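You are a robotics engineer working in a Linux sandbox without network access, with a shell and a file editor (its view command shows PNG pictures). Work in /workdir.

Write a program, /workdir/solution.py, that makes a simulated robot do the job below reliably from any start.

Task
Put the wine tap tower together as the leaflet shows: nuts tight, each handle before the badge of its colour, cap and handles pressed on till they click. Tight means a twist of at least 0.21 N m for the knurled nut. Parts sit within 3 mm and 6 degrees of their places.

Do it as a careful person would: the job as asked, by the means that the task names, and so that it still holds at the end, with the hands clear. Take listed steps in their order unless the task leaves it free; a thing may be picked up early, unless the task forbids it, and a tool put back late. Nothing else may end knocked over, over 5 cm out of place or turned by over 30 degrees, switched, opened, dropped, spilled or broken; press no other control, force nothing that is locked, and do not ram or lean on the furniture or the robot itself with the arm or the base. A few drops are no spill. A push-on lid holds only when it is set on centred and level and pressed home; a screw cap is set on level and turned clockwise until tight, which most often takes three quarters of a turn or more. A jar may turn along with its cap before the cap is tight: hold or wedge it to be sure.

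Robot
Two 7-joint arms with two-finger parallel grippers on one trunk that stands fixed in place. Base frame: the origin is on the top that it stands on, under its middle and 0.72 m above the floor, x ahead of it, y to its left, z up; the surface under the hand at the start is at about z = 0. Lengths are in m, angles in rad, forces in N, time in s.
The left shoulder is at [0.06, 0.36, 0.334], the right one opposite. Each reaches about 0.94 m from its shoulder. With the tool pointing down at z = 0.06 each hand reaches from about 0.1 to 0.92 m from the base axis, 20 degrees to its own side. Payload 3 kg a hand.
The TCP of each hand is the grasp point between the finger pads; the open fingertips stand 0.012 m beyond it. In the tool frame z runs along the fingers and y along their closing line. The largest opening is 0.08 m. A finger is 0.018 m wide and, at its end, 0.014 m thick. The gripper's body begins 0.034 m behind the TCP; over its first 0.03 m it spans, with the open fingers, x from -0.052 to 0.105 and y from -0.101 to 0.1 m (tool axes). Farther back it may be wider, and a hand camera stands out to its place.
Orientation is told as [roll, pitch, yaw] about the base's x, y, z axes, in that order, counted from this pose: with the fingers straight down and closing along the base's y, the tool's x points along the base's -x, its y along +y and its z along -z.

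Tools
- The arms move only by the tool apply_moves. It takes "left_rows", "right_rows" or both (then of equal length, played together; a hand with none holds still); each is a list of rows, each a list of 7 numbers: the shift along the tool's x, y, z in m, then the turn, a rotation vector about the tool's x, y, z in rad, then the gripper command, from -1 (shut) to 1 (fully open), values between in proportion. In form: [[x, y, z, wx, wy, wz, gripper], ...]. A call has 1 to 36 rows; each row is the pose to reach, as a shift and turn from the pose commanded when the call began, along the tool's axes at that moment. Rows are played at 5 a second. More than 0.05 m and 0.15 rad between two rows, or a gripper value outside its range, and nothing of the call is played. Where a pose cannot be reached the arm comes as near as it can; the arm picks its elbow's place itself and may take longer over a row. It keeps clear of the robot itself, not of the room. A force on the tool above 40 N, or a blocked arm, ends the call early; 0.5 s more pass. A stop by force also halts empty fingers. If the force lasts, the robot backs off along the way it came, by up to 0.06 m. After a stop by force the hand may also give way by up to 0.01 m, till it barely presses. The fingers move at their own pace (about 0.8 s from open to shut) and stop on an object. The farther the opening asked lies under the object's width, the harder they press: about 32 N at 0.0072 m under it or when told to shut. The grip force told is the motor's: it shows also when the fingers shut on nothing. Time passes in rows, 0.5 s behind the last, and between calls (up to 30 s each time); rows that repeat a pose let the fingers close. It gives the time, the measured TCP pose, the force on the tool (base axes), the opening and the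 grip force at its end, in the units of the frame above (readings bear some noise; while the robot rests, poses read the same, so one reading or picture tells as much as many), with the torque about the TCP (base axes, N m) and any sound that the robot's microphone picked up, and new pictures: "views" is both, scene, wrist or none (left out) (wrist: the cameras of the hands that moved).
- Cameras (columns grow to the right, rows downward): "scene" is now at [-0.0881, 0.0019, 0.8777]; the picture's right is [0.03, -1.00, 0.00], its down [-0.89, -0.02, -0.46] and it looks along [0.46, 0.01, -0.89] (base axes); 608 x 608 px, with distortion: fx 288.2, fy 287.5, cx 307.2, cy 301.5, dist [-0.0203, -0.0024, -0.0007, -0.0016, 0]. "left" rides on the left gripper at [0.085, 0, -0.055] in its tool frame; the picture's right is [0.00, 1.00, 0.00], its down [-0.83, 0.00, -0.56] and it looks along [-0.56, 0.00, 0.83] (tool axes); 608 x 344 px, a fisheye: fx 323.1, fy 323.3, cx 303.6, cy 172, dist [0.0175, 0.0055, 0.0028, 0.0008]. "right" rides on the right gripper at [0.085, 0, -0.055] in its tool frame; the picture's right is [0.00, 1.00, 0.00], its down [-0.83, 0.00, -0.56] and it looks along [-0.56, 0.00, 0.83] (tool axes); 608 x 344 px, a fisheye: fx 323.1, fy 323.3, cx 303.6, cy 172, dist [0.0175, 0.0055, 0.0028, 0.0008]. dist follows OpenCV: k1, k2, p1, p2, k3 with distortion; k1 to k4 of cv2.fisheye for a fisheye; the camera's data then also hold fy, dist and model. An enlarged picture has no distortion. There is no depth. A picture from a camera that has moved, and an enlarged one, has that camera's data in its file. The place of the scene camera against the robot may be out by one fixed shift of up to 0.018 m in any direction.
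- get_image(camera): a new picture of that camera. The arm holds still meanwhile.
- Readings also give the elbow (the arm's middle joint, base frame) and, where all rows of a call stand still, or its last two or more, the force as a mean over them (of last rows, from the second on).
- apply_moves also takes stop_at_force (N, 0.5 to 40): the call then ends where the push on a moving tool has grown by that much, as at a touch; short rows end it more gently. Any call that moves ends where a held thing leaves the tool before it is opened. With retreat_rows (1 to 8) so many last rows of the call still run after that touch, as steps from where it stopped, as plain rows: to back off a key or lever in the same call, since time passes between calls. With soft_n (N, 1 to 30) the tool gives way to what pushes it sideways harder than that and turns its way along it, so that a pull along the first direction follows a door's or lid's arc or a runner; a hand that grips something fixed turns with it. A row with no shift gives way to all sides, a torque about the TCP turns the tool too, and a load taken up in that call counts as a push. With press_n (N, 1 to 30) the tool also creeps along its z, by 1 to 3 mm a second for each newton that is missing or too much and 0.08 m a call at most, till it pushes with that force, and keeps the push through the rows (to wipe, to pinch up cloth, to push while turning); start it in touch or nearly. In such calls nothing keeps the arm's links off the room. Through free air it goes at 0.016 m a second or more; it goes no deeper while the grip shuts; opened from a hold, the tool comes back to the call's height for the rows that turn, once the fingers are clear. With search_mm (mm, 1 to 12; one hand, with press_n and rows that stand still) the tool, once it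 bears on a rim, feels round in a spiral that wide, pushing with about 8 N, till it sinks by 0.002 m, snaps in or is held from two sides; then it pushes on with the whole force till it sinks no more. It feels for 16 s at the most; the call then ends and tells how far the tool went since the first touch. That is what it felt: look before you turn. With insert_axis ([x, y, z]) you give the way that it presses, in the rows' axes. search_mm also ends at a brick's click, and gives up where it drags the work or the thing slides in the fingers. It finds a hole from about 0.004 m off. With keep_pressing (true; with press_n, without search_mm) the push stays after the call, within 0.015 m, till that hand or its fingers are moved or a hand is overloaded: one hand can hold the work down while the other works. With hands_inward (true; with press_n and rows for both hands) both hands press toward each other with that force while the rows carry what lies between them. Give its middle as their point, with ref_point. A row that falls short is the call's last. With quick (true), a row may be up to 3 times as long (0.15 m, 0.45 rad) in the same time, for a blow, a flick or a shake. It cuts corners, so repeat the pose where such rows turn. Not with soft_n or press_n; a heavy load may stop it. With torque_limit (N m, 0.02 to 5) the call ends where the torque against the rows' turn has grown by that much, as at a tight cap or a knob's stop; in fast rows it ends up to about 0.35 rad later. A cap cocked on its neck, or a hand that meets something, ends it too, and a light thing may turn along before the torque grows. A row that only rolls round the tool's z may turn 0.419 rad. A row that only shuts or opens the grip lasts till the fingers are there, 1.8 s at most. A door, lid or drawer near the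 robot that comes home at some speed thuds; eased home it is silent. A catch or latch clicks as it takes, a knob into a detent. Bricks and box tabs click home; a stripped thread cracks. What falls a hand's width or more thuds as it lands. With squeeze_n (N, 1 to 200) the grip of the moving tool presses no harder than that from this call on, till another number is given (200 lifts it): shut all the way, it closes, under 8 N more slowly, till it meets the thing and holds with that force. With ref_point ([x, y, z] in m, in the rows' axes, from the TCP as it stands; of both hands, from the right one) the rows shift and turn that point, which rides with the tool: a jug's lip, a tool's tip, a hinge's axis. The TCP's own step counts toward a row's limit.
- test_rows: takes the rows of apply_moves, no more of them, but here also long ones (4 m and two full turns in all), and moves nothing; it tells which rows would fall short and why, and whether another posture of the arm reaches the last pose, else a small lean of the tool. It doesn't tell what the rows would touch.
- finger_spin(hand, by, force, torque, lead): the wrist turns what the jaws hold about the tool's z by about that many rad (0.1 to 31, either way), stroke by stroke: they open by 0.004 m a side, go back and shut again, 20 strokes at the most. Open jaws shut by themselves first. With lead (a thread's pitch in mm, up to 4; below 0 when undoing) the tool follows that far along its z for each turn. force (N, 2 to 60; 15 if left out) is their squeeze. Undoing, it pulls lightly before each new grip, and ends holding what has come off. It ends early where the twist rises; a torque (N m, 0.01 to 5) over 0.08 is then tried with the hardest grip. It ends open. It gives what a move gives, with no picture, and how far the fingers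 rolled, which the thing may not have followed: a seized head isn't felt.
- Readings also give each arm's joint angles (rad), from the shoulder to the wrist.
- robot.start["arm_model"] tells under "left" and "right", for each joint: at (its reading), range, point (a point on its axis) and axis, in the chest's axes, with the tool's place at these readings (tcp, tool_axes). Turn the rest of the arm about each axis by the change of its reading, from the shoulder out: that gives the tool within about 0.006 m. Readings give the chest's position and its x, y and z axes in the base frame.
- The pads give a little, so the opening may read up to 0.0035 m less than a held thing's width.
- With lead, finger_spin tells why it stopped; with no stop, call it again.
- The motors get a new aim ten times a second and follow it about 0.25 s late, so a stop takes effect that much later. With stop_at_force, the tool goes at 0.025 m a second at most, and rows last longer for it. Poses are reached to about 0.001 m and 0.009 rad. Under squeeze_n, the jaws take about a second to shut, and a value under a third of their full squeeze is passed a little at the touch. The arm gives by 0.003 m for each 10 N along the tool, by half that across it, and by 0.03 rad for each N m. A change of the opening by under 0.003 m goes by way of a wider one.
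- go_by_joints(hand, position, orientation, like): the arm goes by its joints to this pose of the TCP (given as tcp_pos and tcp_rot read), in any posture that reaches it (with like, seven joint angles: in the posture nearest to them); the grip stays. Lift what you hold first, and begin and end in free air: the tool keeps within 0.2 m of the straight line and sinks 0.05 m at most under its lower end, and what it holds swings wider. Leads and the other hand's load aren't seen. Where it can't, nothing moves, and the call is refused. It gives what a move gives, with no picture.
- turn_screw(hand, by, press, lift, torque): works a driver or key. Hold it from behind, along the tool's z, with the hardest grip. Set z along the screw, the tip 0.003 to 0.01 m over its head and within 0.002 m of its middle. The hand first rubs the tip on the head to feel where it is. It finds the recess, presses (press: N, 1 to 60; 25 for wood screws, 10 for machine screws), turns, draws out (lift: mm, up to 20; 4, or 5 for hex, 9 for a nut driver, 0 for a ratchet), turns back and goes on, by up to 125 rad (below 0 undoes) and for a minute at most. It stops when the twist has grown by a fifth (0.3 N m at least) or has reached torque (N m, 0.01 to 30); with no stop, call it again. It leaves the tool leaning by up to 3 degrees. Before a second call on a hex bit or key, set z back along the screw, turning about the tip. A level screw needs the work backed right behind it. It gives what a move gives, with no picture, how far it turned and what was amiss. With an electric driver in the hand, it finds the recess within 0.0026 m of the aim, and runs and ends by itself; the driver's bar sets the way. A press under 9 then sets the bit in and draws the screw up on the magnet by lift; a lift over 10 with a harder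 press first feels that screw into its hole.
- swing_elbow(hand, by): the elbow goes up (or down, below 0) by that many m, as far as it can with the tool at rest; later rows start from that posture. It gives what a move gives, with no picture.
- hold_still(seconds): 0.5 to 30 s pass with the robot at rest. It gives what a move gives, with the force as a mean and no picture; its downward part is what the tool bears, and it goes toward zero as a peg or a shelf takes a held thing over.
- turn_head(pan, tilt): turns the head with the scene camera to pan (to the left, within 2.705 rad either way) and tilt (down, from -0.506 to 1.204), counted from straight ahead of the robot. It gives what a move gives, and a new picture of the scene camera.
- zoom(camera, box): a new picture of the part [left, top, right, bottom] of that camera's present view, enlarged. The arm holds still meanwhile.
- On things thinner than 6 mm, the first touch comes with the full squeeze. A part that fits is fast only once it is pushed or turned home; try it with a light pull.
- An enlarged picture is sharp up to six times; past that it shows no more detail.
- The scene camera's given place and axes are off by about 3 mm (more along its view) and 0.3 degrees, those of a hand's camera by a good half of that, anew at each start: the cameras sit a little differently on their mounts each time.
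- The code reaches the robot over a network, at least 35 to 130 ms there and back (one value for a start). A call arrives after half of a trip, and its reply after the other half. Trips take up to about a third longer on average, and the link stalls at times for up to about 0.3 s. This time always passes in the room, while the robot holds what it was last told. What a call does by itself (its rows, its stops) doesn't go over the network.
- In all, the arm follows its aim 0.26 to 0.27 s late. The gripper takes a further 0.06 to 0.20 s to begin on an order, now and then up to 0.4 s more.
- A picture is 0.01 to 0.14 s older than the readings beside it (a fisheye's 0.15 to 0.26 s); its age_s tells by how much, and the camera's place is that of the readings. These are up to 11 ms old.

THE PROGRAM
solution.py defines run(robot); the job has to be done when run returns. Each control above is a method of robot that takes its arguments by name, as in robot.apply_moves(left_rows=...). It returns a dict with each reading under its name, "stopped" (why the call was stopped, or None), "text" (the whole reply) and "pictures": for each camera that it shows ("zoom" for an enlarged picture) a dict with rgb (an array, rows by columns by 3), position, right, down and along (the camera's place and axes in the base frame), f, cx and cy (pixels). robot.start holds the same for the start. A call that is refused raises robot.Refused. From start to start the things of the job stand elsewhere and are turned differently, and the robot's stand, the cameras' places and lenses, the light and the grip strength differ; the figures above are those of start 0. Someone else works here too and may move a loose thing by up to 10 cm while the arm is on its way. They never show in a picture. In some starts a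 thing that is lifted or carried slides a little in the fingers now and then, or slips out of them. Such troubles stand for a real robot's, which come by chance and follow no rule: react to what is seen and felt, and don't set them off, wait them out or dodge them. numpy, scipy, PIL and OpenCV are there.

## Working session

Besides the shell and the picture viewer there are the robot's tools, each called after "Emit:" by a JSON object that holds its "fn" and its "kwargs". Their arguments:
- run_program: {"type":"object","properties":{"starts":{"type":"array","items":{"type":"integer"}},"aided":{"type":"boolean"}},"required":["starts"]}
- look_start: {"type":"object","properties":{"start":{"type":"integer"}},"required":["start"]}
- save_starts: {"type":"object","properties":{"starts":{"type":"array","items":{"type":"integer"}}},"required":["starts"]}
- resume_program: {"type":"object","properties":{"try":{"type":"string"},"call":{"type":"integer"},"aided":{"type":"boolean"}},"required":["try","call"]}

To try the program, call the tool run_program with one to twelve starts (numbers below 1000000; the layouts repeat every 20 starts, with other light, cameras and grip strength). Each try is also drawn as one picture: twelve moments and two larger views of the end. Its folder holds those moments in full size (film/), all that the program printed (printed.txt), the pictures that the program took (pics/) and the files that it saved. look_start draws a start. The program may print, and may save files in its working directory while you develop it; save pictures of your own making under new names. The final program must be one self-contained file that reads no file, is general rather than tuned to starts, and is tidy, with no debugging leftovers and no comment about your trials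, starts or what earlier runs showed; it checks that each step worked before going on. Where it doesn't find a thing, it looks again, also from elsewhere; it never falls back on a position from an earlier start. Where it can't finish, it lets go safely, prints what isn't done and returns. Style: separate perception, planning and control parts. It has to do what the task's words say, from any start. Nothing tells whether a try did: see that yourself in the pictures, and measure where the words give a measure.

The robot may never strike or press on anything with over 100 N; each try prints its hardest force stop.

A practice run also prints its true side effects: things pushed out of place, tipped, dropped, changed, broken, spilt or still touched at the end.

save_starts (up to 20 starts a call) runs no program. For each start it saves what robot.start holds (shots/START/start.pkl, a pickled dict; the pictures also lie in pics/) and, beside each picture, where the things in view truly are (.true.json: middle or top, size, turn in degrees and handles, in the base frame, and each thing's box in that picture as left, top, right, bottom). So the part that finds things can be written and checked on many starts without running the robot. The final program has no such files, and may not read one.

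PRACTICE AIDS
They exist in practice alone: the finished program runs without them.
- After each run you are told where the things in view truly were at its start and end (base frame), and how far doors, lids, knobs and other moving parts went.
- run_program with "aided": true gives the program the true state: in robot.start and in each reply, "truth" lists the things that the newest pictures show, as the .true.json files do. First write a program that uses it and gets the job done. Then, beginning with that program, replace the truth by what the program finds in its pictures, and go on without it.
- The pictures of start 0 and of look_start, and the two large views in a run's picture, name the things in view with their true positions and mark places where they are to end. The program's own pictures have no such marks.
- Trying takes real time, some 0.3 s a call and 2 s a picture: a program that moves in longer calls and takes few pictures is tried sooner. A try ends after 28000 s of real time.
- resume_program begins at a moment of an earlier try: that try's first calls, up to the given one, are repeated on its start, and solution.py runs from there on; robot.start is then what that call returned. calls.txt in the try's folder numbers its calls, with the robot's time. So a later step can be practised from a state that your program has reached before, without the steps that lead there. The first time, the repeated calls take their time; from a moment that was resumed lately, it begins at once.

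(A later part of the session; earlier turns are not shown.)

```bash
cd /workdir && cat src/a_models.py src/b_vision.py
```

```text
"""Puts the wine tap tower together in the order of its leaflet.

The file has five parts: models of the things, perception, planning, control and the job.
Lengths are in metres, profiles of round things in millimetres.
"""
import heapq
import math
from dataclasses import dataclass, field, replace
from itertools import islice

import cv2
import numpy as np
from scipy.ndimage import gaussian_filter1d
from scipy.optimize import least_squares, linear_sum_assignment
from scipy.spatial import cKDTree
from scipy.spatial.transform import Rotation

UP = np.array([0.0, 0.0, 1.0])


class Trouble(Exception):
    """A step did not work out."""


def unit(vector):
    return vector / np.linalg.norm(vector, axis=-1, keepdims=True)


def dot(a, b):
    return (a * b).sum(axis=-1, keepdims=True)


def swung(vector, axis, angle):
    """A vector turned about an axis that stands square to it."""
    return np.cos(angle) * vector + np.sin(angle) * np.cross(axis, vector)


def wrapped(angle):
    return (angle + math.pi) % (2 * math.pi) - math.pi


def turn(rotation_vector):
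    return Rotation.from_rotvec(rotation_vector).as_matrix()


def frame_along(axis):
    """Some right-handed axes, as columns, whose z is the given axis."""
    x = unit(np.cross(np.eye(3)[np.argmin(np.abs(axis))], axis))
    return np.stack([x, np.cross(axis, x), axis], axis=1)


def span(reach, step):
    count = int(round(reach / step))
    return np.arange(-count, count + 1) * step


def grid(*axes):
    return np.stack(np.meshgrid(*axes, indexing="ij"), axis=-1).reshape(-1, len(axes))


def level_gap(a, b):
    return math.hypot(a[0] - b[0], a[1] - b[1])


# ======================================================================================
# Models of the things
# ======================================================================================

def circle(radius, height, angles):
    return np.stack([radius * np.cos(angles), radius * np.sin(angles), np.full_like(angles, height)], axis=1)


def skin(profile, spacing):
    """Points all over the surface that a profile sweeps round the z axis."""
    rings = []
    for corner, side in zip(profile, np.roll(profile, -1, axis=0) - profile):
        for share in np.arange(0, 1, spacing / np.linalg.norm(side)):
            radius, height = corner + share * side
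            count = max(1, math.ceil(2 * math.pi * radius / spacing))
            rings.append(circle(radius, height, np.arange(count) * 2 * math.pi / count))
    return np.concatenate(rings)


class Shape:
    """A turned body. Its profile (radius, height) runs from the foot outward, up and back in."""

    CELL = 0.0002
    SPACING = 0.0012

    def __init__(self, profile, creases):
        """creases: the corners of the profile that show as a line even inside the silhouette."""
        self.profile = np.array(profile, float) / 1000
        self.creases = creases
        self.radius, self.height = self.profile.max(axis=0)
        self.sides = np.roll(self.profile, -1, axis=0) - self.profile
        self.normals = unit(self.sides[:, ::-1] * [1, -1])
        section = np.zeros((round(self.height / self.CELL) + 2, round(self.radius / self.CELL) + 2), np.uint8)
        cv2.fillPoly(section, [np.round(self.profile / self.CELL).astype(np.int32)], 1)
        self.section = cv2.erode(section, np.ones((3, 3), np.uint8)).astype(bool)
        cloud = np.random.default_rng(0).uniform([-self.radius, -self.radius, 0], [self.radius, self.radius, self.height], (4000, 3))
        self.core = cloud[self.contains(cloud)][:60]
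        self.skin = skin(self.profile, max(0.003, self.radius / 6))

    def contains(self, points):
        row = np.round(points[..., 2] / self.CELL).astype(int)
        column = np.round(np.hypot(points[..., 0], points[..., 1]) / self.CELL).astype(int)
        within = (row >= 0) & (row < self.section.shape[0]) & (column < self.section.shape[1])
        return within & self.section[row * within, column * within]

    def outline(self, eye):
        """The points of the lines that an eye sees on the body, and the lines' directions there."""
        distance, bearing = math.hypot(eye[0], eye[1]) + 1e-9, math.atan2(eye[1], eye[0])
        points, tangents = [], []
        for index, (radius, height) in enumerate(self.profile):
            side, normal = self.sides[index], self.normals[index]
            if radius > 0:
                count = math.ceil(2 * math.pi * radius / self.SPACING)
                angles = np.arange(count) * 2 * math.pi / count
                sight = np.stack([distance * np.cos(angles - bearing) - radius, np.full(count, eye[2] - height)], axis=1)
                before, after = sight @ self.normals[index - 1] > 0, sight @ normal > 0
                angles = angles[before | after if index in self.creases else before ^ after]
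                points.append(circle(radius, height, angles))
                tangents.append(circle(1.0, 0.0, angles + math.pi / 2))
            if abs(normal[0]) > 1e-6 and radius + abs(side[0]) > 0:
                cosine = (radius - normal[1] * (eye[2] - height) / normal[0]) / distance
                count = round(np.linalg.norm(side) / self.SPACING)
                if abs(cosine) < 1 and count:
                    along = self.profile[index] + (np.arange(count)[:, None] + 0.5) / count * side
                    for angle in (bearing + math.acos(cosine), bearing - math.acos(cosine)):
                        plane = np.array([[math.cos(angle), math.sin(angle), 0], UP])
                        points.append(along @ plane)
                        tangents.append(np.tile(unit(side) @ plane, (count, 1)))
        points, tangents = np.concatenate(points), np.concatenate(tangents)
        steps = np.geomspace(0.0008, self.height + 2 * self.radius, 40)
        hidden = self.contains(points[:, None] + unit(eye - points)[:, None] * steps[:, None]).any(axis=1)
        return points[~hidden], tangents[~hidden]


class Rim:
    """The flat, ring-shaped end of a tube; its foot is the middle of that ring."""

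    height = 0.0

    def __init__(self, *radii):
        self.radius = max(radii) / 1000
        angles = np.linspace(0, 2 * math.pi, 60, endpoint=False)
        self.lines = (np.concatenate([circle(radius / 1000, 0.0, angles) for radius in radii]),
                      np.concatenate([circle(1.0, 0.0, angles + math.pi / 2) for _ in radii]))
        self.core = circle(np.mean(radii) / 1000, 0.0, angles[::3])

    def outline(self, _eye):
        return self.lines


@dataclass(frozen=True, eq=False)
class Kind:
    name: str
    shape: Shape
    colour: str
    grip_height: float = 0.0    # where along its axis the pads take it
    grip_width: float = 0.0
    seat: float = 0.0           # the height of its foot over the rim that it is put on
    sunk: float = 0.0           # how much of its foot its holder hides
    bore: float = 0.0           # the height at which its hole for the lever begins
    clicks: bool = False


COLOURS = ("green", "yellow", "pink", "red")
LEVER = Kind("lever", Shape([(0, 0), (5.8, 0), (7.5, 2), (7.5, 9), (6.7, 10.3), (6.7, 12.7), (7.4, 14), (7.4, 22), (4.15, 22),
                             (4.15, 57.4), (3, 59), (0, 59)], creases=(7, 10)),
             "brass", grip_height=0.048, grip_width=0.008, seat=-0.022, sunk=0.015)
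WASHER = Kind("washer", Shape([(5.4, 0), (9.7, 0), (10.15, 0.5), (10.15, 7.5), (9.7, 8), (5.4, 8), (4.6, 7.2), (4.6, 0.8)],
                              creases=(3, 4, 5, 6)),
              "white", grip_height=0.004, grip_width=0.020)
NUT = Kind("nut", Shape([(11.3, 0), (15, 0), (16, 1), (16, 19), (13, 22), (4.95, 22), (4.95, 19), (11.3, 19)], creases=(0, 4, 5)),
           "steel", grip_height=0.021, grip_width=0.0315, seat=-0.003, bore=0.019)
CAP = Kind("cap", Shape([(0, 0), (32, 0), (34.4, 3), (34.4, 11), (39, 11), (39, 14), (26, 20), (12, 21.6), (7, 22), (7, 25),
                         (11.9, 27.8), (11.9, 39), (9, 42), (0, 42)], creases=(5, 12)),
           "steel", grip_height=0.035, grip_width=0.024, seat=-0.011, sunk=0.012, clicks=True)
HANDLE_SHAPE = Shape([(0, 0), (8.85, 0), (8.85, 9), (8.85, 20), (11, 42), (12.15, 60), (12.65, 69), (11.35, 75.3), (6.4, 79), (0, 80)],
                     creases=())
HANDLES = {colour: Kind(f"{colour} handle", HANDLE_SHAPE, colour, grip_height=0.065, grip_width=0.0245, seat=0.017,
                        sunk=0.010, clicks=True) for colour in COLOURS}
KINDS = (CAP, LEVER, WASHER, NUT, *HANDLES.values())
TAP = Kind("tap", Rim(11.0, 8.93), "steel")
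COLUMN = Kind("column", Rim(38.0, 35.0), "steel")

TAP_HEIGHT, TAP_SPACING = 0.204, 0.088
COLUMN_HEIGHT, COLUMN_SETBACK = 0.232, 0.100
BADGE_HEIGHT, BADGE_SETBACK = 0.211, 0.056
TRAY_HEIGHT = 0.008
THREAD_LEAD, THREAD_LENGTH = 0.002, 0.006


@dataclass(eq=False)
class Body:
    """A thing of some kind at some place."""
    kind: Kind
    foot: np.ndarray
    axis: np.ndarray = field(default_factory=UP.copy)
    sunk: float = 0.0
    score: float = 0.0

    def at(self, height):
        return self.foot + height * self.axis

    @property
    def middle(self):
        return self.at(self.kind.shape.height / 2)

    @property
    def tip(self):
        return self.at(self.kind.shape.height)

    @property
    def tilt(self):
        return math.acos(np.clip(self.axis[2], -1, 1))

    def place(self, points):
        return self.foot + points @ frame_along(self.axis).T

    def hides(self, eye, points):
        steps = np.arange(0.0005, 0.07, 0.001)[:, None]
        return self.kind.shape.contains((points[:, None] + unit(eye - points)[:, None] * steps - self.foot) @ frame_along(self.axis)).any(axis=1)

    def moved(self, shift, rotation=np.eye(3), pivot=np.zeros(3)):
        return replace(self, foot=pivot + shift + rotation @ (self.foot - pivot), axis=rotation @ self.axis)


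@dataclass
class Tower:
    taps: list          # from left to right
    column: Body
    colours: list       # of the badge behind each tap

    @property
    def axes(self):
        """Columns: toward its back, toward its left, up."""
        left = unit((self.taps[0].foot - self.taps[-1].foot) * [1, 1, 0])
        return np.stack([np.cross(left, UP), left, UP], axis=1)


# A pose of a hand is [x, y, z, yaw, pitch]. Its fingers always close along a level line, and a
# pitch above zero raises its camera.

def tool_axes(pose):
    cy, sy, cp, sp = math.cos(pose[3]), math.sin(pose[3]), math.cos(pose[4]), math.sin(pose[4])
    return np.array([[-cy * cp, -sy, -cy * sp], [-sy * cp, cy, -sy * sp], [sp, 0, -cp]])


def shifted(pose, shift):
    return pose + [*shift, 0, 0]


def offset(pose, origin):
    """What has to be added to the origin to give the pose, the shorter way round."""
    return np.concatenate([pose[:3] - origin[:3], wrapped(pose[3:] - origin[3:])])


def hand_blocks(opening):
    """The half of the hand with y above zero, in tool axes: lower corners and upper corners. The finger comes first."""
    inner = opening / 2
    blocks = np.array([[(-0.009, inner, -0.007), (0.009, inner + 0.014, 0.012)],
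                       [(-0.010, inner + 0.005, -0.016), (0.010, inner + 0.021, -0.007)],
                       [(-0.011, inner + 0.002, -0.034), (0.011, inner + 0.026, -0.016)],
                       [(-0.022, 0, -0.050), (0.022, 0.106, -0.031)],
                       [(-0.033, 0, -0.106), (0.033, 0.106, -0.050)],
                       [(-0.055, 0, -0.084), (-0.029, 0.019, -0.039)],
                       [(0.069, 0, -0.084), (0.111, 0.016, -0.042)],
                       [(0.028, 0, -0.097), (0.080, 0.010, -0.058)],
                       [(-0.048, 0, -0.150), (0.048, 0.092, -0.106)]])
    return blocks[:, 0], blocks[:, 1]


# ======================================================================================
# Perception: pictures and the fitting of models to them
# ======================================================================================

class View:
    """An undistorted picture. error: the camera's true shift and turn from its given place, in its own axes."""

    def __init__(self, picture, error, screens):
        """Each of the screens tells which points some known thing hides from an eye."""
        self.rgb = np.asarray(picture["rgb"])
        self.focus, self.centre = picture["f"], np.array([picture["cx"], picture["cy"]])
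        self.given_eye = np.asarray(picture["position"], float)
        self.given_axes = np.stack([picture["right"], picture["down"], picture["along"]], axis=1)
        self.screens = screens
        self.tone = np.log(self.rgb.astype(np.float32) + 20)
        self._edges, self._colours = {}, {}
        self.correct(error)

    def correct(self, error):
        self.eye = self.given_eye + self.given_axes @ error[:3]
        self.axes = self.given_axes @ turn(error[3:])

    def pixel(self, points):
        local = (points - self.eye) @ self.axes
        return self.centre + self.focus * local[..., :2] / np.maximum(local[..., 2:], 1e-3)

    def on_level(self, pixels, height):
        """Where the rays through these pixels come down to that height."""
        flat = (np.asarray(pixels, float) - self.centre) / self.focus
        rays = np.concatenate([flat, np.ones_like(flat[..., :1])], axis=-1) @ self.axes.T
        return self.eye + rays * (height - self.eye[2]) / np.minimum(rays[..., 2:], -0.05)

    def scale(self, point):
        """Pixels to the metre at a point."""
        return self.focus / max((point - self.eye) @ self.axes[:, 2], 1e-3)

    def shows(self, pixels, border=3):
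        return ((pixels >= border) & (pixels < np.array(self.rgb.shape[1::-1]) - border)).all(axis=-1)

    def edges(self, blur):
        """For each pixel the direction of its edge, as cosine and sine of the doubled angle; faint edges count less."""
        blur = 2 ** (round(2 * math.log2(max(blur, 1))) / 2)
        if blur not in self._edges:
            down, right = np.gradient(cv2.GaussianBlur(self.tone, (0, 0), blur) * np.float32(blur), axis=(0, 1))
            xx, yy, xy = (right * right).sum(-1), (down * down).sum(-1), (right * down).sum(-1)
            self._edges[blur] = np.stack([xx - yy, 2 * xy], axis=-1) / (xx + yy + 0.04 ** 2)[..., None]
        return self._edges[blur]

    def colour(self, name):
        """Which pixels have this colour."""
        if name not in self._colours:
            hsv = cv2.cvtColor(cv2.GaussianBlur(self.rgb, (0, 0), 1).astype(np.float32) / 255, cv2.COLOR_RGB2HSV)
            hue, saturation, value = (hsv[..., 0] + 90) % 360 - 90, hsv[..., 1], hsv[..., 2]
            self._colours[name] = {
                "brass": (hue > 22) & (hue < 62) & ((saturation > 0.58) & (value > 0.1) | (hue > 41) & (saturation > 0.25) & (value > 0.6)),
                "yellow": (hue > 28) & (hue < 68) & (saturation > 0.68) & (value > 0.2),
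                "green": (hue > 80) & (hue < 175) & (saturation > 0.3),
                "red": (hue > -25) & (hue < 16) & (saturation > 0.65),
                "pink": (hue > -50) & (hue < 14) & (saturation > 0.25) & (saturation <= 0.65) & (value > 0.25),
                "white": (saturation < 0.42) & (value > 0.33),
                "steel": (saturation < 0.42) & (value > 0.2),
            }[name]
        return self._colours[name]

    def look_up(self, image, pixels):
        column, row = np.moveaxis(np.round(pixels).astype(int), -1, 0)
        return image[np.clip(row, 0, image.shape[0] - 1), np.clip(column, 0, image.shape[1] - 1)]

    def outline(self, body, whole=False):
        """The points of the body's lines that are in sight (or all of them), and the lines' normals in the picture."""
        axes = frame_along(body.axis)
        local, tangents = body.kind.shape.outline((self.eye - body.foot) @ axes)
        points = body.foot + local @ axes.T
        pixels = self.pixel(points)
        strokes = self.pixel(points + 1e-4 * tangents @ axes.T) - pixels
        normals = unit(strokes[:, ::-1] * [1, -1] + 1e-12)
        lengths = np.minimum(1.3e4 * np.linalg.norm(strokes, axis=1) / self.scale(body.middle), 1)
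        evenly = np.diff(np.floor(np.cumsum(lengths)), prepend=0) > 0
        seen = evenly & (local[:, 2] >= body.sunk)
        if not whole:
            seen &= self.shows(pixels)
            for screen in self.screens:
                seen &= ~screen(self.eye, points)
        return points[seen], normals[seen]

    def agreement(self, pixels, normals, blur):
        """How well edges run through these pixels as the normals say, from -1 to 1."""
        wanted = np.stack([normals[:, 0] ** 2 - normals[:, 1] ** 2, 2 * normals[:, 0] * normals[:, 1]], axis=1)
        return np.einsum("...nk,nk->...", self.look_up(self.edges(blur), pixels), wanted) / len(normals)

    def coloured(self, body, shifts=np.zeros(2)):
        """The share of the body, moved by so many pixels, that shows its colour."""
        core = body.kind.shape.core
        points = body.place(core[core[:, 2] >= body.sunk])
        return self.look_up(self.colour(body.kind.colour), self.pixel(points) + shifts[..., None, :]).mean(axis=-1)

    def trace(self, body, reach):
        """Pairs points of the body's lines with the edges that lie within reach of them."""
        points, normals = self.outline(body)
        reach = max(reach * self.scale(body.middle), 2.5)
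        steps = np.linspace(-1.5 * reach, 1.5 * reach, 49)
        pixels = self.pixel(points)
        if not len(points):
            return points, normals, pixels
        lines = pixels[:, None] + normals[:, None] * steps[:, None]
        sideways = normals[:, None, ::-1] * [1, -1]
        tones = sum(cv2.remap(self.rgb, (lines + side * sideways).astype(np.float32), None, cv2.INTER_LINEAR,
                              borderMode=cv2.BORDER_REPLICATE).astype(np.float32) for side in (-2, -1, 0, 1, 2)) / 5
        pitch = steps[1] - steps[0]
        smooth = max(1.5, 0.8 / pitch)
        slope = np.linalg.norm(gaussian_filter1d(tones, smooth, axis=1, order=1), axis=-1) * smooth
        contrast = slope / (gaussian_filter1d(tones.mean(axis=-1), smooth, axis=1) + 30)
        left, middle, right = slope[:, :-2], slope[:, 1:-1], slope[:, 2:]
        merit = ((middle >= left) & (middle > right)) * np.sqrt(contrast[:, 1:-1]) * np.exp(-(steps[1:-1] / reach) ** 2)
        rows, best = np.arange(len(points)), merit.argmax(axis=1)
        left, middle, right = left[rows, best], middle[rows, best], right[rows, best]
        offset = steps[best + 1] + pitch * np.clip(0.5 * (left - right) / (left - 2 * middle + right - 1e-9), -1, 1)
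        found = (merit[rows, best] > 0) & (contrast[rows, best + 1] > 0.02) & (np.abs(offset) < reach)
        return points[found], normals[found], (pixels + normals * offset[:, None])[found]

    def misfit(self, points, normals, pixels):
        """How far points lie from their edges, in metres."""
        return ((self.pixel(points) - pixels) * normals).sum(axis=1) * ((points - self.eye) @ self.axes[:, 2]) / self.focus


def rate(body, views):
    """How well the pictures bear out that the body is there, from about 0 to 1."""
    scores = []
    for view in views:
        points, normals = view.outline(body)
        if len(points) > 15:
            scores.append(view.agreement(view.pixel(points), normals, 0.0003 * view.scale(body.middle)))
    return float(np.mean(scores)) if scores else 0.0


def best_shift(body, views, shifts, step):
    """The body, moved by that one of the shifts which suits the pictures best. step: how far apart the shifts lie."""
    total = np.zeros(len(shifts))
    for view in views:
        points, normals = view.outline(body)
        if len(points) > 15:
            few = slice(None, None, math.ceil(len(points) / 120))
            total += view.agreement(view.pixel(points[few] + shifts[:, None]), normals[few], 0.5 * step * view.scale(body.middle))
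    return replace(body.moved(shifts[total.argmax()]), score=total.max() / len(views))


def solve(misfits, doubt, tolerance):
    """The change that brings the misfits down. doubt: how large each of its numbers is likely to be."""
    def residuals(change):
        errors = misfits(change * doubt) / tolerance
        return np.concatenate([np.sign(errors) * np.sqrt(np.log1p(errors ** 2)) * 0.35, change])
    return least_squares(residuals, np.zeros(len(doubt)), max_nfev=15).x * doubt


def refine(body, views, doubt, axes=np.eye(3), pivot=None, reaches=(0.0012, 0.0007, 0.0004, 0.0003)):
    """Fits the body to the edges. doubt: how far it may be shifted along, and turned about, the given axes."""
    pivot = body.middle if pivot is None else pivot
    fitted, change = body, np.zeros(6)
    for reach in reaches:
        traces = [view.trace(fitted, reach) for view in views]
        if sum(len(points) for points, _, _ in traces) < 10:
            break
        back = turn(axes @ change[3:])
        traces = [((points - pivot - axes @ change[:3]) @ back, *rest) for points, *rest in traces]

        def misfits(trial):
            rotation, origin = turn(axes @ trial[3:]), pivot + axes @ trial[:3]
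            return np.concatenate([view.misfit(origin + points @ rotation.T, *rest) for view, (points, *rest) in zip(views, traces)])

        change = solve(misfits, np.array(doubt), reach / 4)
        fitted = body.moved(axes @ change[:3], turn(axes @ change[3:]), pivot)
    return replace(fitted, score=rate(fitted, views))


def calibrate(views, body, camera_doubt, body_doubt):
    """Finds a camera's error, and the body's place, from its pictures of that one upright body."""
    sightings = [refine(best_shift(body, [view], grid(span(0.012, 0.0005), span(0.012, 0.0005), [0]), 0.0005), [view],
                        [0.002, 0.002, 0.002, 1e-6, 1e-6, 1e-6]) for view in views]
    traces = [(view, view.trace(seen, 0.0003), seen.foot) for view, seen in zip(views, sightings) if seen.score > 0.45]
    if len(traces) < 4:
        raise Trouble(f"the hand's camera does not find the {body.kind.name}")

    def misfits(change):
        for view in views:
            view.correct(change[:6])
        return np.concatenate([view.misfit(points - foot + body.foot + change[6:], *rest) for view, (points, *rest), foot in traces])

    doubt = np.array([*camera_doubt, *body_doubt])
    change = least_squares(lambda trial: np.concatenate([misfits(trial * doubt) / 0.0003, trial]), np.zeros(9), loss="soft_l1").x * doubt
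    if np.median(np.abs(misfits(change))) > 0.0003:
        raise Trouble("the pictures of the hand's camera do not agree")
    return change[:6], body.moved(change[6:])


def sweep(view, model, least):
    """All places in the picture, at the model's height and attitude, where it may be; the best first."""
    cell, height = 0.04, model.middle[2]
    rows, columns = view.rgb.shape[:2]
    corners = view.on_level(grid([0, columns], [0, rows]), height)
    low, high = np.maximum(corners.min(axis=0), -0.9), np.minimum(corners.max(axis=0), 0.9)
    found = []
    for x, y in grid(np.arange(low[0], high[0] + cell, cell), np.arange(low[1], high[1] + cell, cell)):
        body = model.moved(np.array([x, y, height]) - model.middle)
        origin, scale = view.pixel(body.middle), view.scale(body.middle)
        if not view.shows(origin, -cell * scale / 2):
            continue
        step = max(0.001, 1 / scale)
        shifts = grid(span(cell / 2, step), span(cell / 2, step), [0])
        slides = view.pixel(body.middle + shifts) - origin
        if not view.look_up(view.colour(body.kind.colour), origin + 1.5 * slides[::7]).any():
            continue
        likely = view.shows(origin + slides, body.kind.shape.radius * scale) & (view.coloured(body, slides) > 0.4)
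        if likely.any():
            points, normals = view.outline(body, whole=True)
            few = slice(None, None, math.ceil(len(points) / 90))
            scores = view.agreement(view.pixel(points[few]) + slides[likely, None], normals[few], 0.5 * step * scale)
            shifts = shifts[likely]
            while scores.max() > least:
                best = shifts[scores.argmax()]
                found.append(replace(body.moved(best), score=scores.max()))
                scores[np.linalg.norm(shifts - best, axis=1) < 0.015] = 0
    return apart(found)


def apart(bodies):
    """The best of the bodies, without those that would share a place with a better one."""
    kept = []
    for body in sorted(bodies, key=lambda body: -body.score):
        if all(axis_gap(body, other) > 0.8 * max(body.kind.shape.radius + min(other.kind.shape.radius, 0.008),
                                                 other.kind.shape.radius + min(body.kind.shape.radius, 0.008)) for other in kept):
            kept.append(body)
    return kept


def axis_gap(one, other):
    """How near the axes of two bodies come to each other, seen from above."""
    a, b = (np.linspace(body.foot, body.tip, 7)[:, :2] for body in (one, other))
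    return np.linalg.norm(a[:, None] - b, axis=-1).min()
```

```bash
cd /workdir && cat src/c_find.py
```

```text
# ======================================================================================
# Perception: finding the things
# ======================================================================================

FIXED = 1e-6        # the doubt of a number that is known
SEEN = 0.62         # the rating from which a part counts as found


def find_tower(view):
    """The tower, as a round opening with a row of four taps before it, or None."""
    rims = sweep(view, Body(TAP, TAP_HEIGHT * UP), 0.55)
    best, chosen = 0.0, None
    for column in sweep(view, Body(COLUMN, COLUMN_HEIGHT * UP), 0.5)[:5] if len(rims) >= 4 else ():
        for yaw in span(math.pi / 2, 0.02):
            places = column.foot + grid([-COLUMN_SETBACK], TAP_SPACING * (1.5 - np.arange(4)), [0]) @ turn(yaw * UP).T
            taps = [min(rims, key=lambda rim: level_gap(rim.foot, place)) for place in places]
            merit = column.score + sum(tap.score for tap in taps)
            if merit > best and all(level_gap(tap.foot, place) < 0.009 for tap, place in zip(taps, places)):
                best, chosen = merit, Tower(taps, column, [])
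    if chosen is None:
        return None
    badge = grid([BADGE_SETBACK], span(0.028, 0.004), BADGE_HEIGHT - TAP_HEIGHT + span(0.01, 0.002)) @ chosen.axes.T
    shares = np.array([[view.look_up(view.colour(colour), view.pixel(tap.foot + badge)).mean() for colour in COLOURS]
                       for tap in chosen.taps])
    taps, colours = linear_sum_assignment(shares, maximize=True)
    chosen.colours = [COLOURS[colour] for colour in colours]
    return chosen if np.sort(shares[taps, colours])[1] > 0.2 else None


def headings(count, tilt):
    angles = np.arange(count) * 2 * math.pi / count
    return circle(math.sin(tilt), math.cos(tilt), angles)


def tilted(body, axis):
    """The body turned about its middle."""
    return replace(body, foot=body.middle - axis * body.kind.shape.height / 2, axis=axis)


def attitudes(kind, fallen):
    """The ways in which a part may rest on a tray."""
    upright = Body(kind, TRAY_HEIGHT * UP, sunk=kind.sunk)
    if not fallen:
        return [upright]
    axes = list(headings(32 if kind.shape.height > 0.05 else 12, math.pi / 2))
    if kind is NUT:
        axes.append(-UP)
    if kind is CAP:
        axes = list(headings(12, 2.3))
    bodies = [tilted(replace(upright, sunk=0.0), axis) for axis in axes]
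    return [upright] + [body.moved((TRAY_HEIGHT - lowest(body)) * UP) for body in bodies]


def lowest(body):
    return body.place(body.kind.shape.skin)[:, 2].min()


def candidates(view, kinds, fallen, least):
    found = []
    for kind in kinds:
        found += apart([body for model in attitudes(kind, fallen) for body in sweep(view, model, least)])[:8]
    return sorted(found, key=lambda body: -body.score)


def slack(body):
    """How far the tilt of a resting part may differ from that of its model."""
    return 0.2 if body.kind is WASHER or body.tilt > 0.3 else 0.03


def locate(body, views):
    """Height and attitude of a part that the first of the pictures shows."""
    sight = views[0].eye - body.middle
    shifts = (grid(span(0.002, 0.001), span(0.002, 0.001), [0])[:, None]
              + np.arange(-0.012, 0.024, 0.0015)[:, None] * sight / sight[2]).reshape(-1, 3)
    starts = [body]
    if body.kind is WASHER and body.tilt < 0.3:
        starts += [tilted(body, axis) for axis in headings(8, 0.5)]
    starts = sorted((best_shift(start, views, shifts, 0.001) for start in starts), key=lambda start: -start.score)
    fits = [refine(start, views, [0.003] * 3 + [slack(start)] * 3, reaches=(0.002, 0.001, 0.0005)) for start in starts[:3]]
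    return straightened(max(fits, key=lambda fit: fit.score))


def straightened(body):
    if body.kind is WASHER and body.axis[2] < 0:
        body = tilted(body, -body.axis)
    return tilted(body, UP.copy()) if body.tilt < 0.12 else body


def find_parts(views, kinds, fallen):
    """The loose parts that two pictures from different places show."""
    found = []
    for pair in (views, views[::-1]):
        sure = [body for body in found if body.score > 0.85]
        for guess in candidates(pair[0], kinds, fallen, 0.45):
            if not any(level_gap(guess.middle, body.middle) < 0.012 for body in sure if body.kind is guess.kind):
                body = locate(guess, pair)
                shares = [view.coloured(body) for view in views]
                like_a_grille = body.tilt > 0.9 and body.kind.colour in ("white", "steel")
                if body.score > (0.8 if like_a_grille else SEEN) and max(shares) > 0.4 and lowest(body) > -0.004:
                    found.append(replace(body, score=body.score + 0.1 * np.mean(shares)))
    return apart(found)


def find_again(body, view):
    """The part in a close picture, if it is still within a few millimetres of where it was; else None."""
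    start = best_shift(body, [view], grid(span(0.008, 0.0007), span(0.008, 0.0007), [0]), 0.0007)
    fits = [refine(start.moved(nearer * unit(view.eye - body.middle)), [view], [0.002] * 3 + [slack(body) / 3] * 3,
                   reaches=(0.0008, 0.0005, 0.0003, 0.0003)) for nearer in span(0.002, 0.002)]
    fit = max(fits, key=lambda fit: fit.score)
    return straightened(fit) if fit.score > 0.55 and view.coloured(fit) > 0.3 else None


def find_mounted(body, view):
    """The part on the tower, in its place or stuck above it."""
    shifts = grid(span(0.0007, 0.0007), span(0.0007, 0.0007), span(0.003, 0.0005))
    starts = [best_shift(body.moved(rise * UP), [view], shifts, 0.0005) for rise in np.arange(0, 0.045, 0.006)]
    if body.kind is LEVER:
        fits = [refine(start, [view], [0.0004, 0.0004, 0.001, 0.03, 0.03, FIXED], pivot=start.foot) for start in starts]
    else:
        fits = [refine(start, [view], [0.0004, 0.0004, 0.002, 0.01, 0.01, FIXED], reaches=(0.0006, 0.0004, 0.0003)) for start in starts]
    return max(fits, key=lambda fit: fit.score - 3 * abs(fit.foot[2] - body.foot[2]))


def in_place(seen, wanted):
    return np.linalg.norm(seen.foot - wanted.foot) < 0.0022 and seen.tilt < 0.08


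def find_in_hand(body, view, position, axes, bias):
    """The held part. It may have slid down or, which is less likely by the bias, have turned between the pads."""
    expected = len(view.outline(body)[0])
    level = np.stack([np.cross(axes[:, 1], UP), axes[:, 1], UP], axis=1)

    def merit(fit):
        evidence = fit.score * min(1.0, len(view.outline(fit)[0]) / (0.9 * expected + 1))
        return (evidence + 0.2 * view.coloured(fit) - 0.15 * math.acos(min(1.0, fit.axis @ body.axis))
                - 2 * np.linalg.norm(fit.middle - body.middle))

    def best(starts, doubt):
        return max((refine(start, [view], doubt, level, position, (0.0006, 0.0004, 0.0003)) for start in starts), key=merit)

    slides = np.arange(-0.024, 0.012, 0.0005)[:, None] * UP
    starts = [best_shift(body.moved(some.mean(axis=0)), [view], some - some.mean(axis=0), 0.0005) for some in np.array_split(slides, 7)]
    slid = best(sorted(starts, key=merit)[-3:], [0.00015, 0.0002, 0.002, 0.005, 0.005, FIXED])
    shifts = grid(span(0.006, 0.0008), [0], span(0.008, 0.0008)) @ level.T
    starts = [best_shift(slid.moved(np.zeros(3), turn(angle * axes[:, 1]), position), [view], shifts, 0.0008) for angle in span(0.6, 0.05)]
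    turned = best([slid, *sorted(starts, key=merit)[-4:]], [0.001, 0.0003, 0.002, 0.01, 0.04, FIXED])
    return turned if merit(turned) > merit(slid) + bias else slid


def behind_fingers(position, axes, opening):
    """A function that tells which points the fingers hide from an eye."""
    low, high = (corners[:3] for corners in hand_blocks(opening))
    low, high = np.concatenate([low, low * [1, -1, 1]]), np.concatenate([high, high * [1, -1, 1]])
    low, high = np.minimum(low, high) - 0.0006, np.maximum(low, high) + 0.0006

    def screen(eye, points):
        start, rays = (eye - position) @ axes, (points - eye) @ axes + 1e-12
        one, other = (low - start) / rays[:, None], (high - start) / rays[:, None]
        enter, leave = np.minimum(one, other).max(axis=2), np.maximum(one, other).min(axis=2)
        return ((enter < leave) & (enter < 1) & (leave > 0)).any(axis=1)
    return screen


class Cameras:
    """Takes enlarged pictures of places, and keeps the errors of the cameras' mounts."""

    def __init__(self, link, arms):
        self.link, self.arms = link, arms
        self.errors = {name: np.zeros(6) for name in ("scene", *arms)}
        self.lenses = {}
        for name in self.errors:
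            self.note(name, link.robot.start["pictures"][name])

    def carrier(self, name):
        return (self.arms[name].position, self.arms[name].axes) if name in self.arms else (np.zeros(3), np.eye(3))

    def note(self, name, picture):
        position, axes = self.carrier(name)
        self.lenses[name] = (picture, (picture["position"] - position) @ axes,
                             axes.T @ np.stack([picture["right"], picture["down"], picture["along"]], axis=1))

    def turn_head(self, pan, tilt):
        self.note("scene", self.link.call("turn_head", pan=pan, tilt=tilt)["pictures"]["scene"])

    def view(self, name, target, radius, known=()):
        """A picture of what lies within that radius of the target. known: bodies that may hide some of it."""
        picture, mount, mount_axes = self.lenses[name]
        position, axes = self.carrier(name)
        x, y, z = (target - position - axes @ mount) @ axes @ mount_axes
        fisheye, off = picture.get("model") == "fisheye", math.hypot(x, y) + 1e-9
        stretch = math.atan2(off, z) / off if fisheye else 1 / max(z, 0.05)
        size = np.array(picture["rgb"].shape[1::-1])
        half = int(np.clip(picture["f"] * radius / math.hypot(off, z) * (1 if fisheye else 1.1), 40, size.min() // 2))
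        middle = np.clip(np.array([picture["cx"], picture["cy"]]) + picture["f"] * stretch * np.array([x, y]), half, size - half)
        box = [int(edge) for edge in (*(middle - half), *(middle + half))]
        screens = [body.hides for body in known]
        if name in self.arms:
            screens.append(behind_fingers(position, axes, self.arms[name].width))
        return View(self.link.call("zoom", camera=name, box=box)["pictures"]["zoom"], self.errors[name], screens)
```

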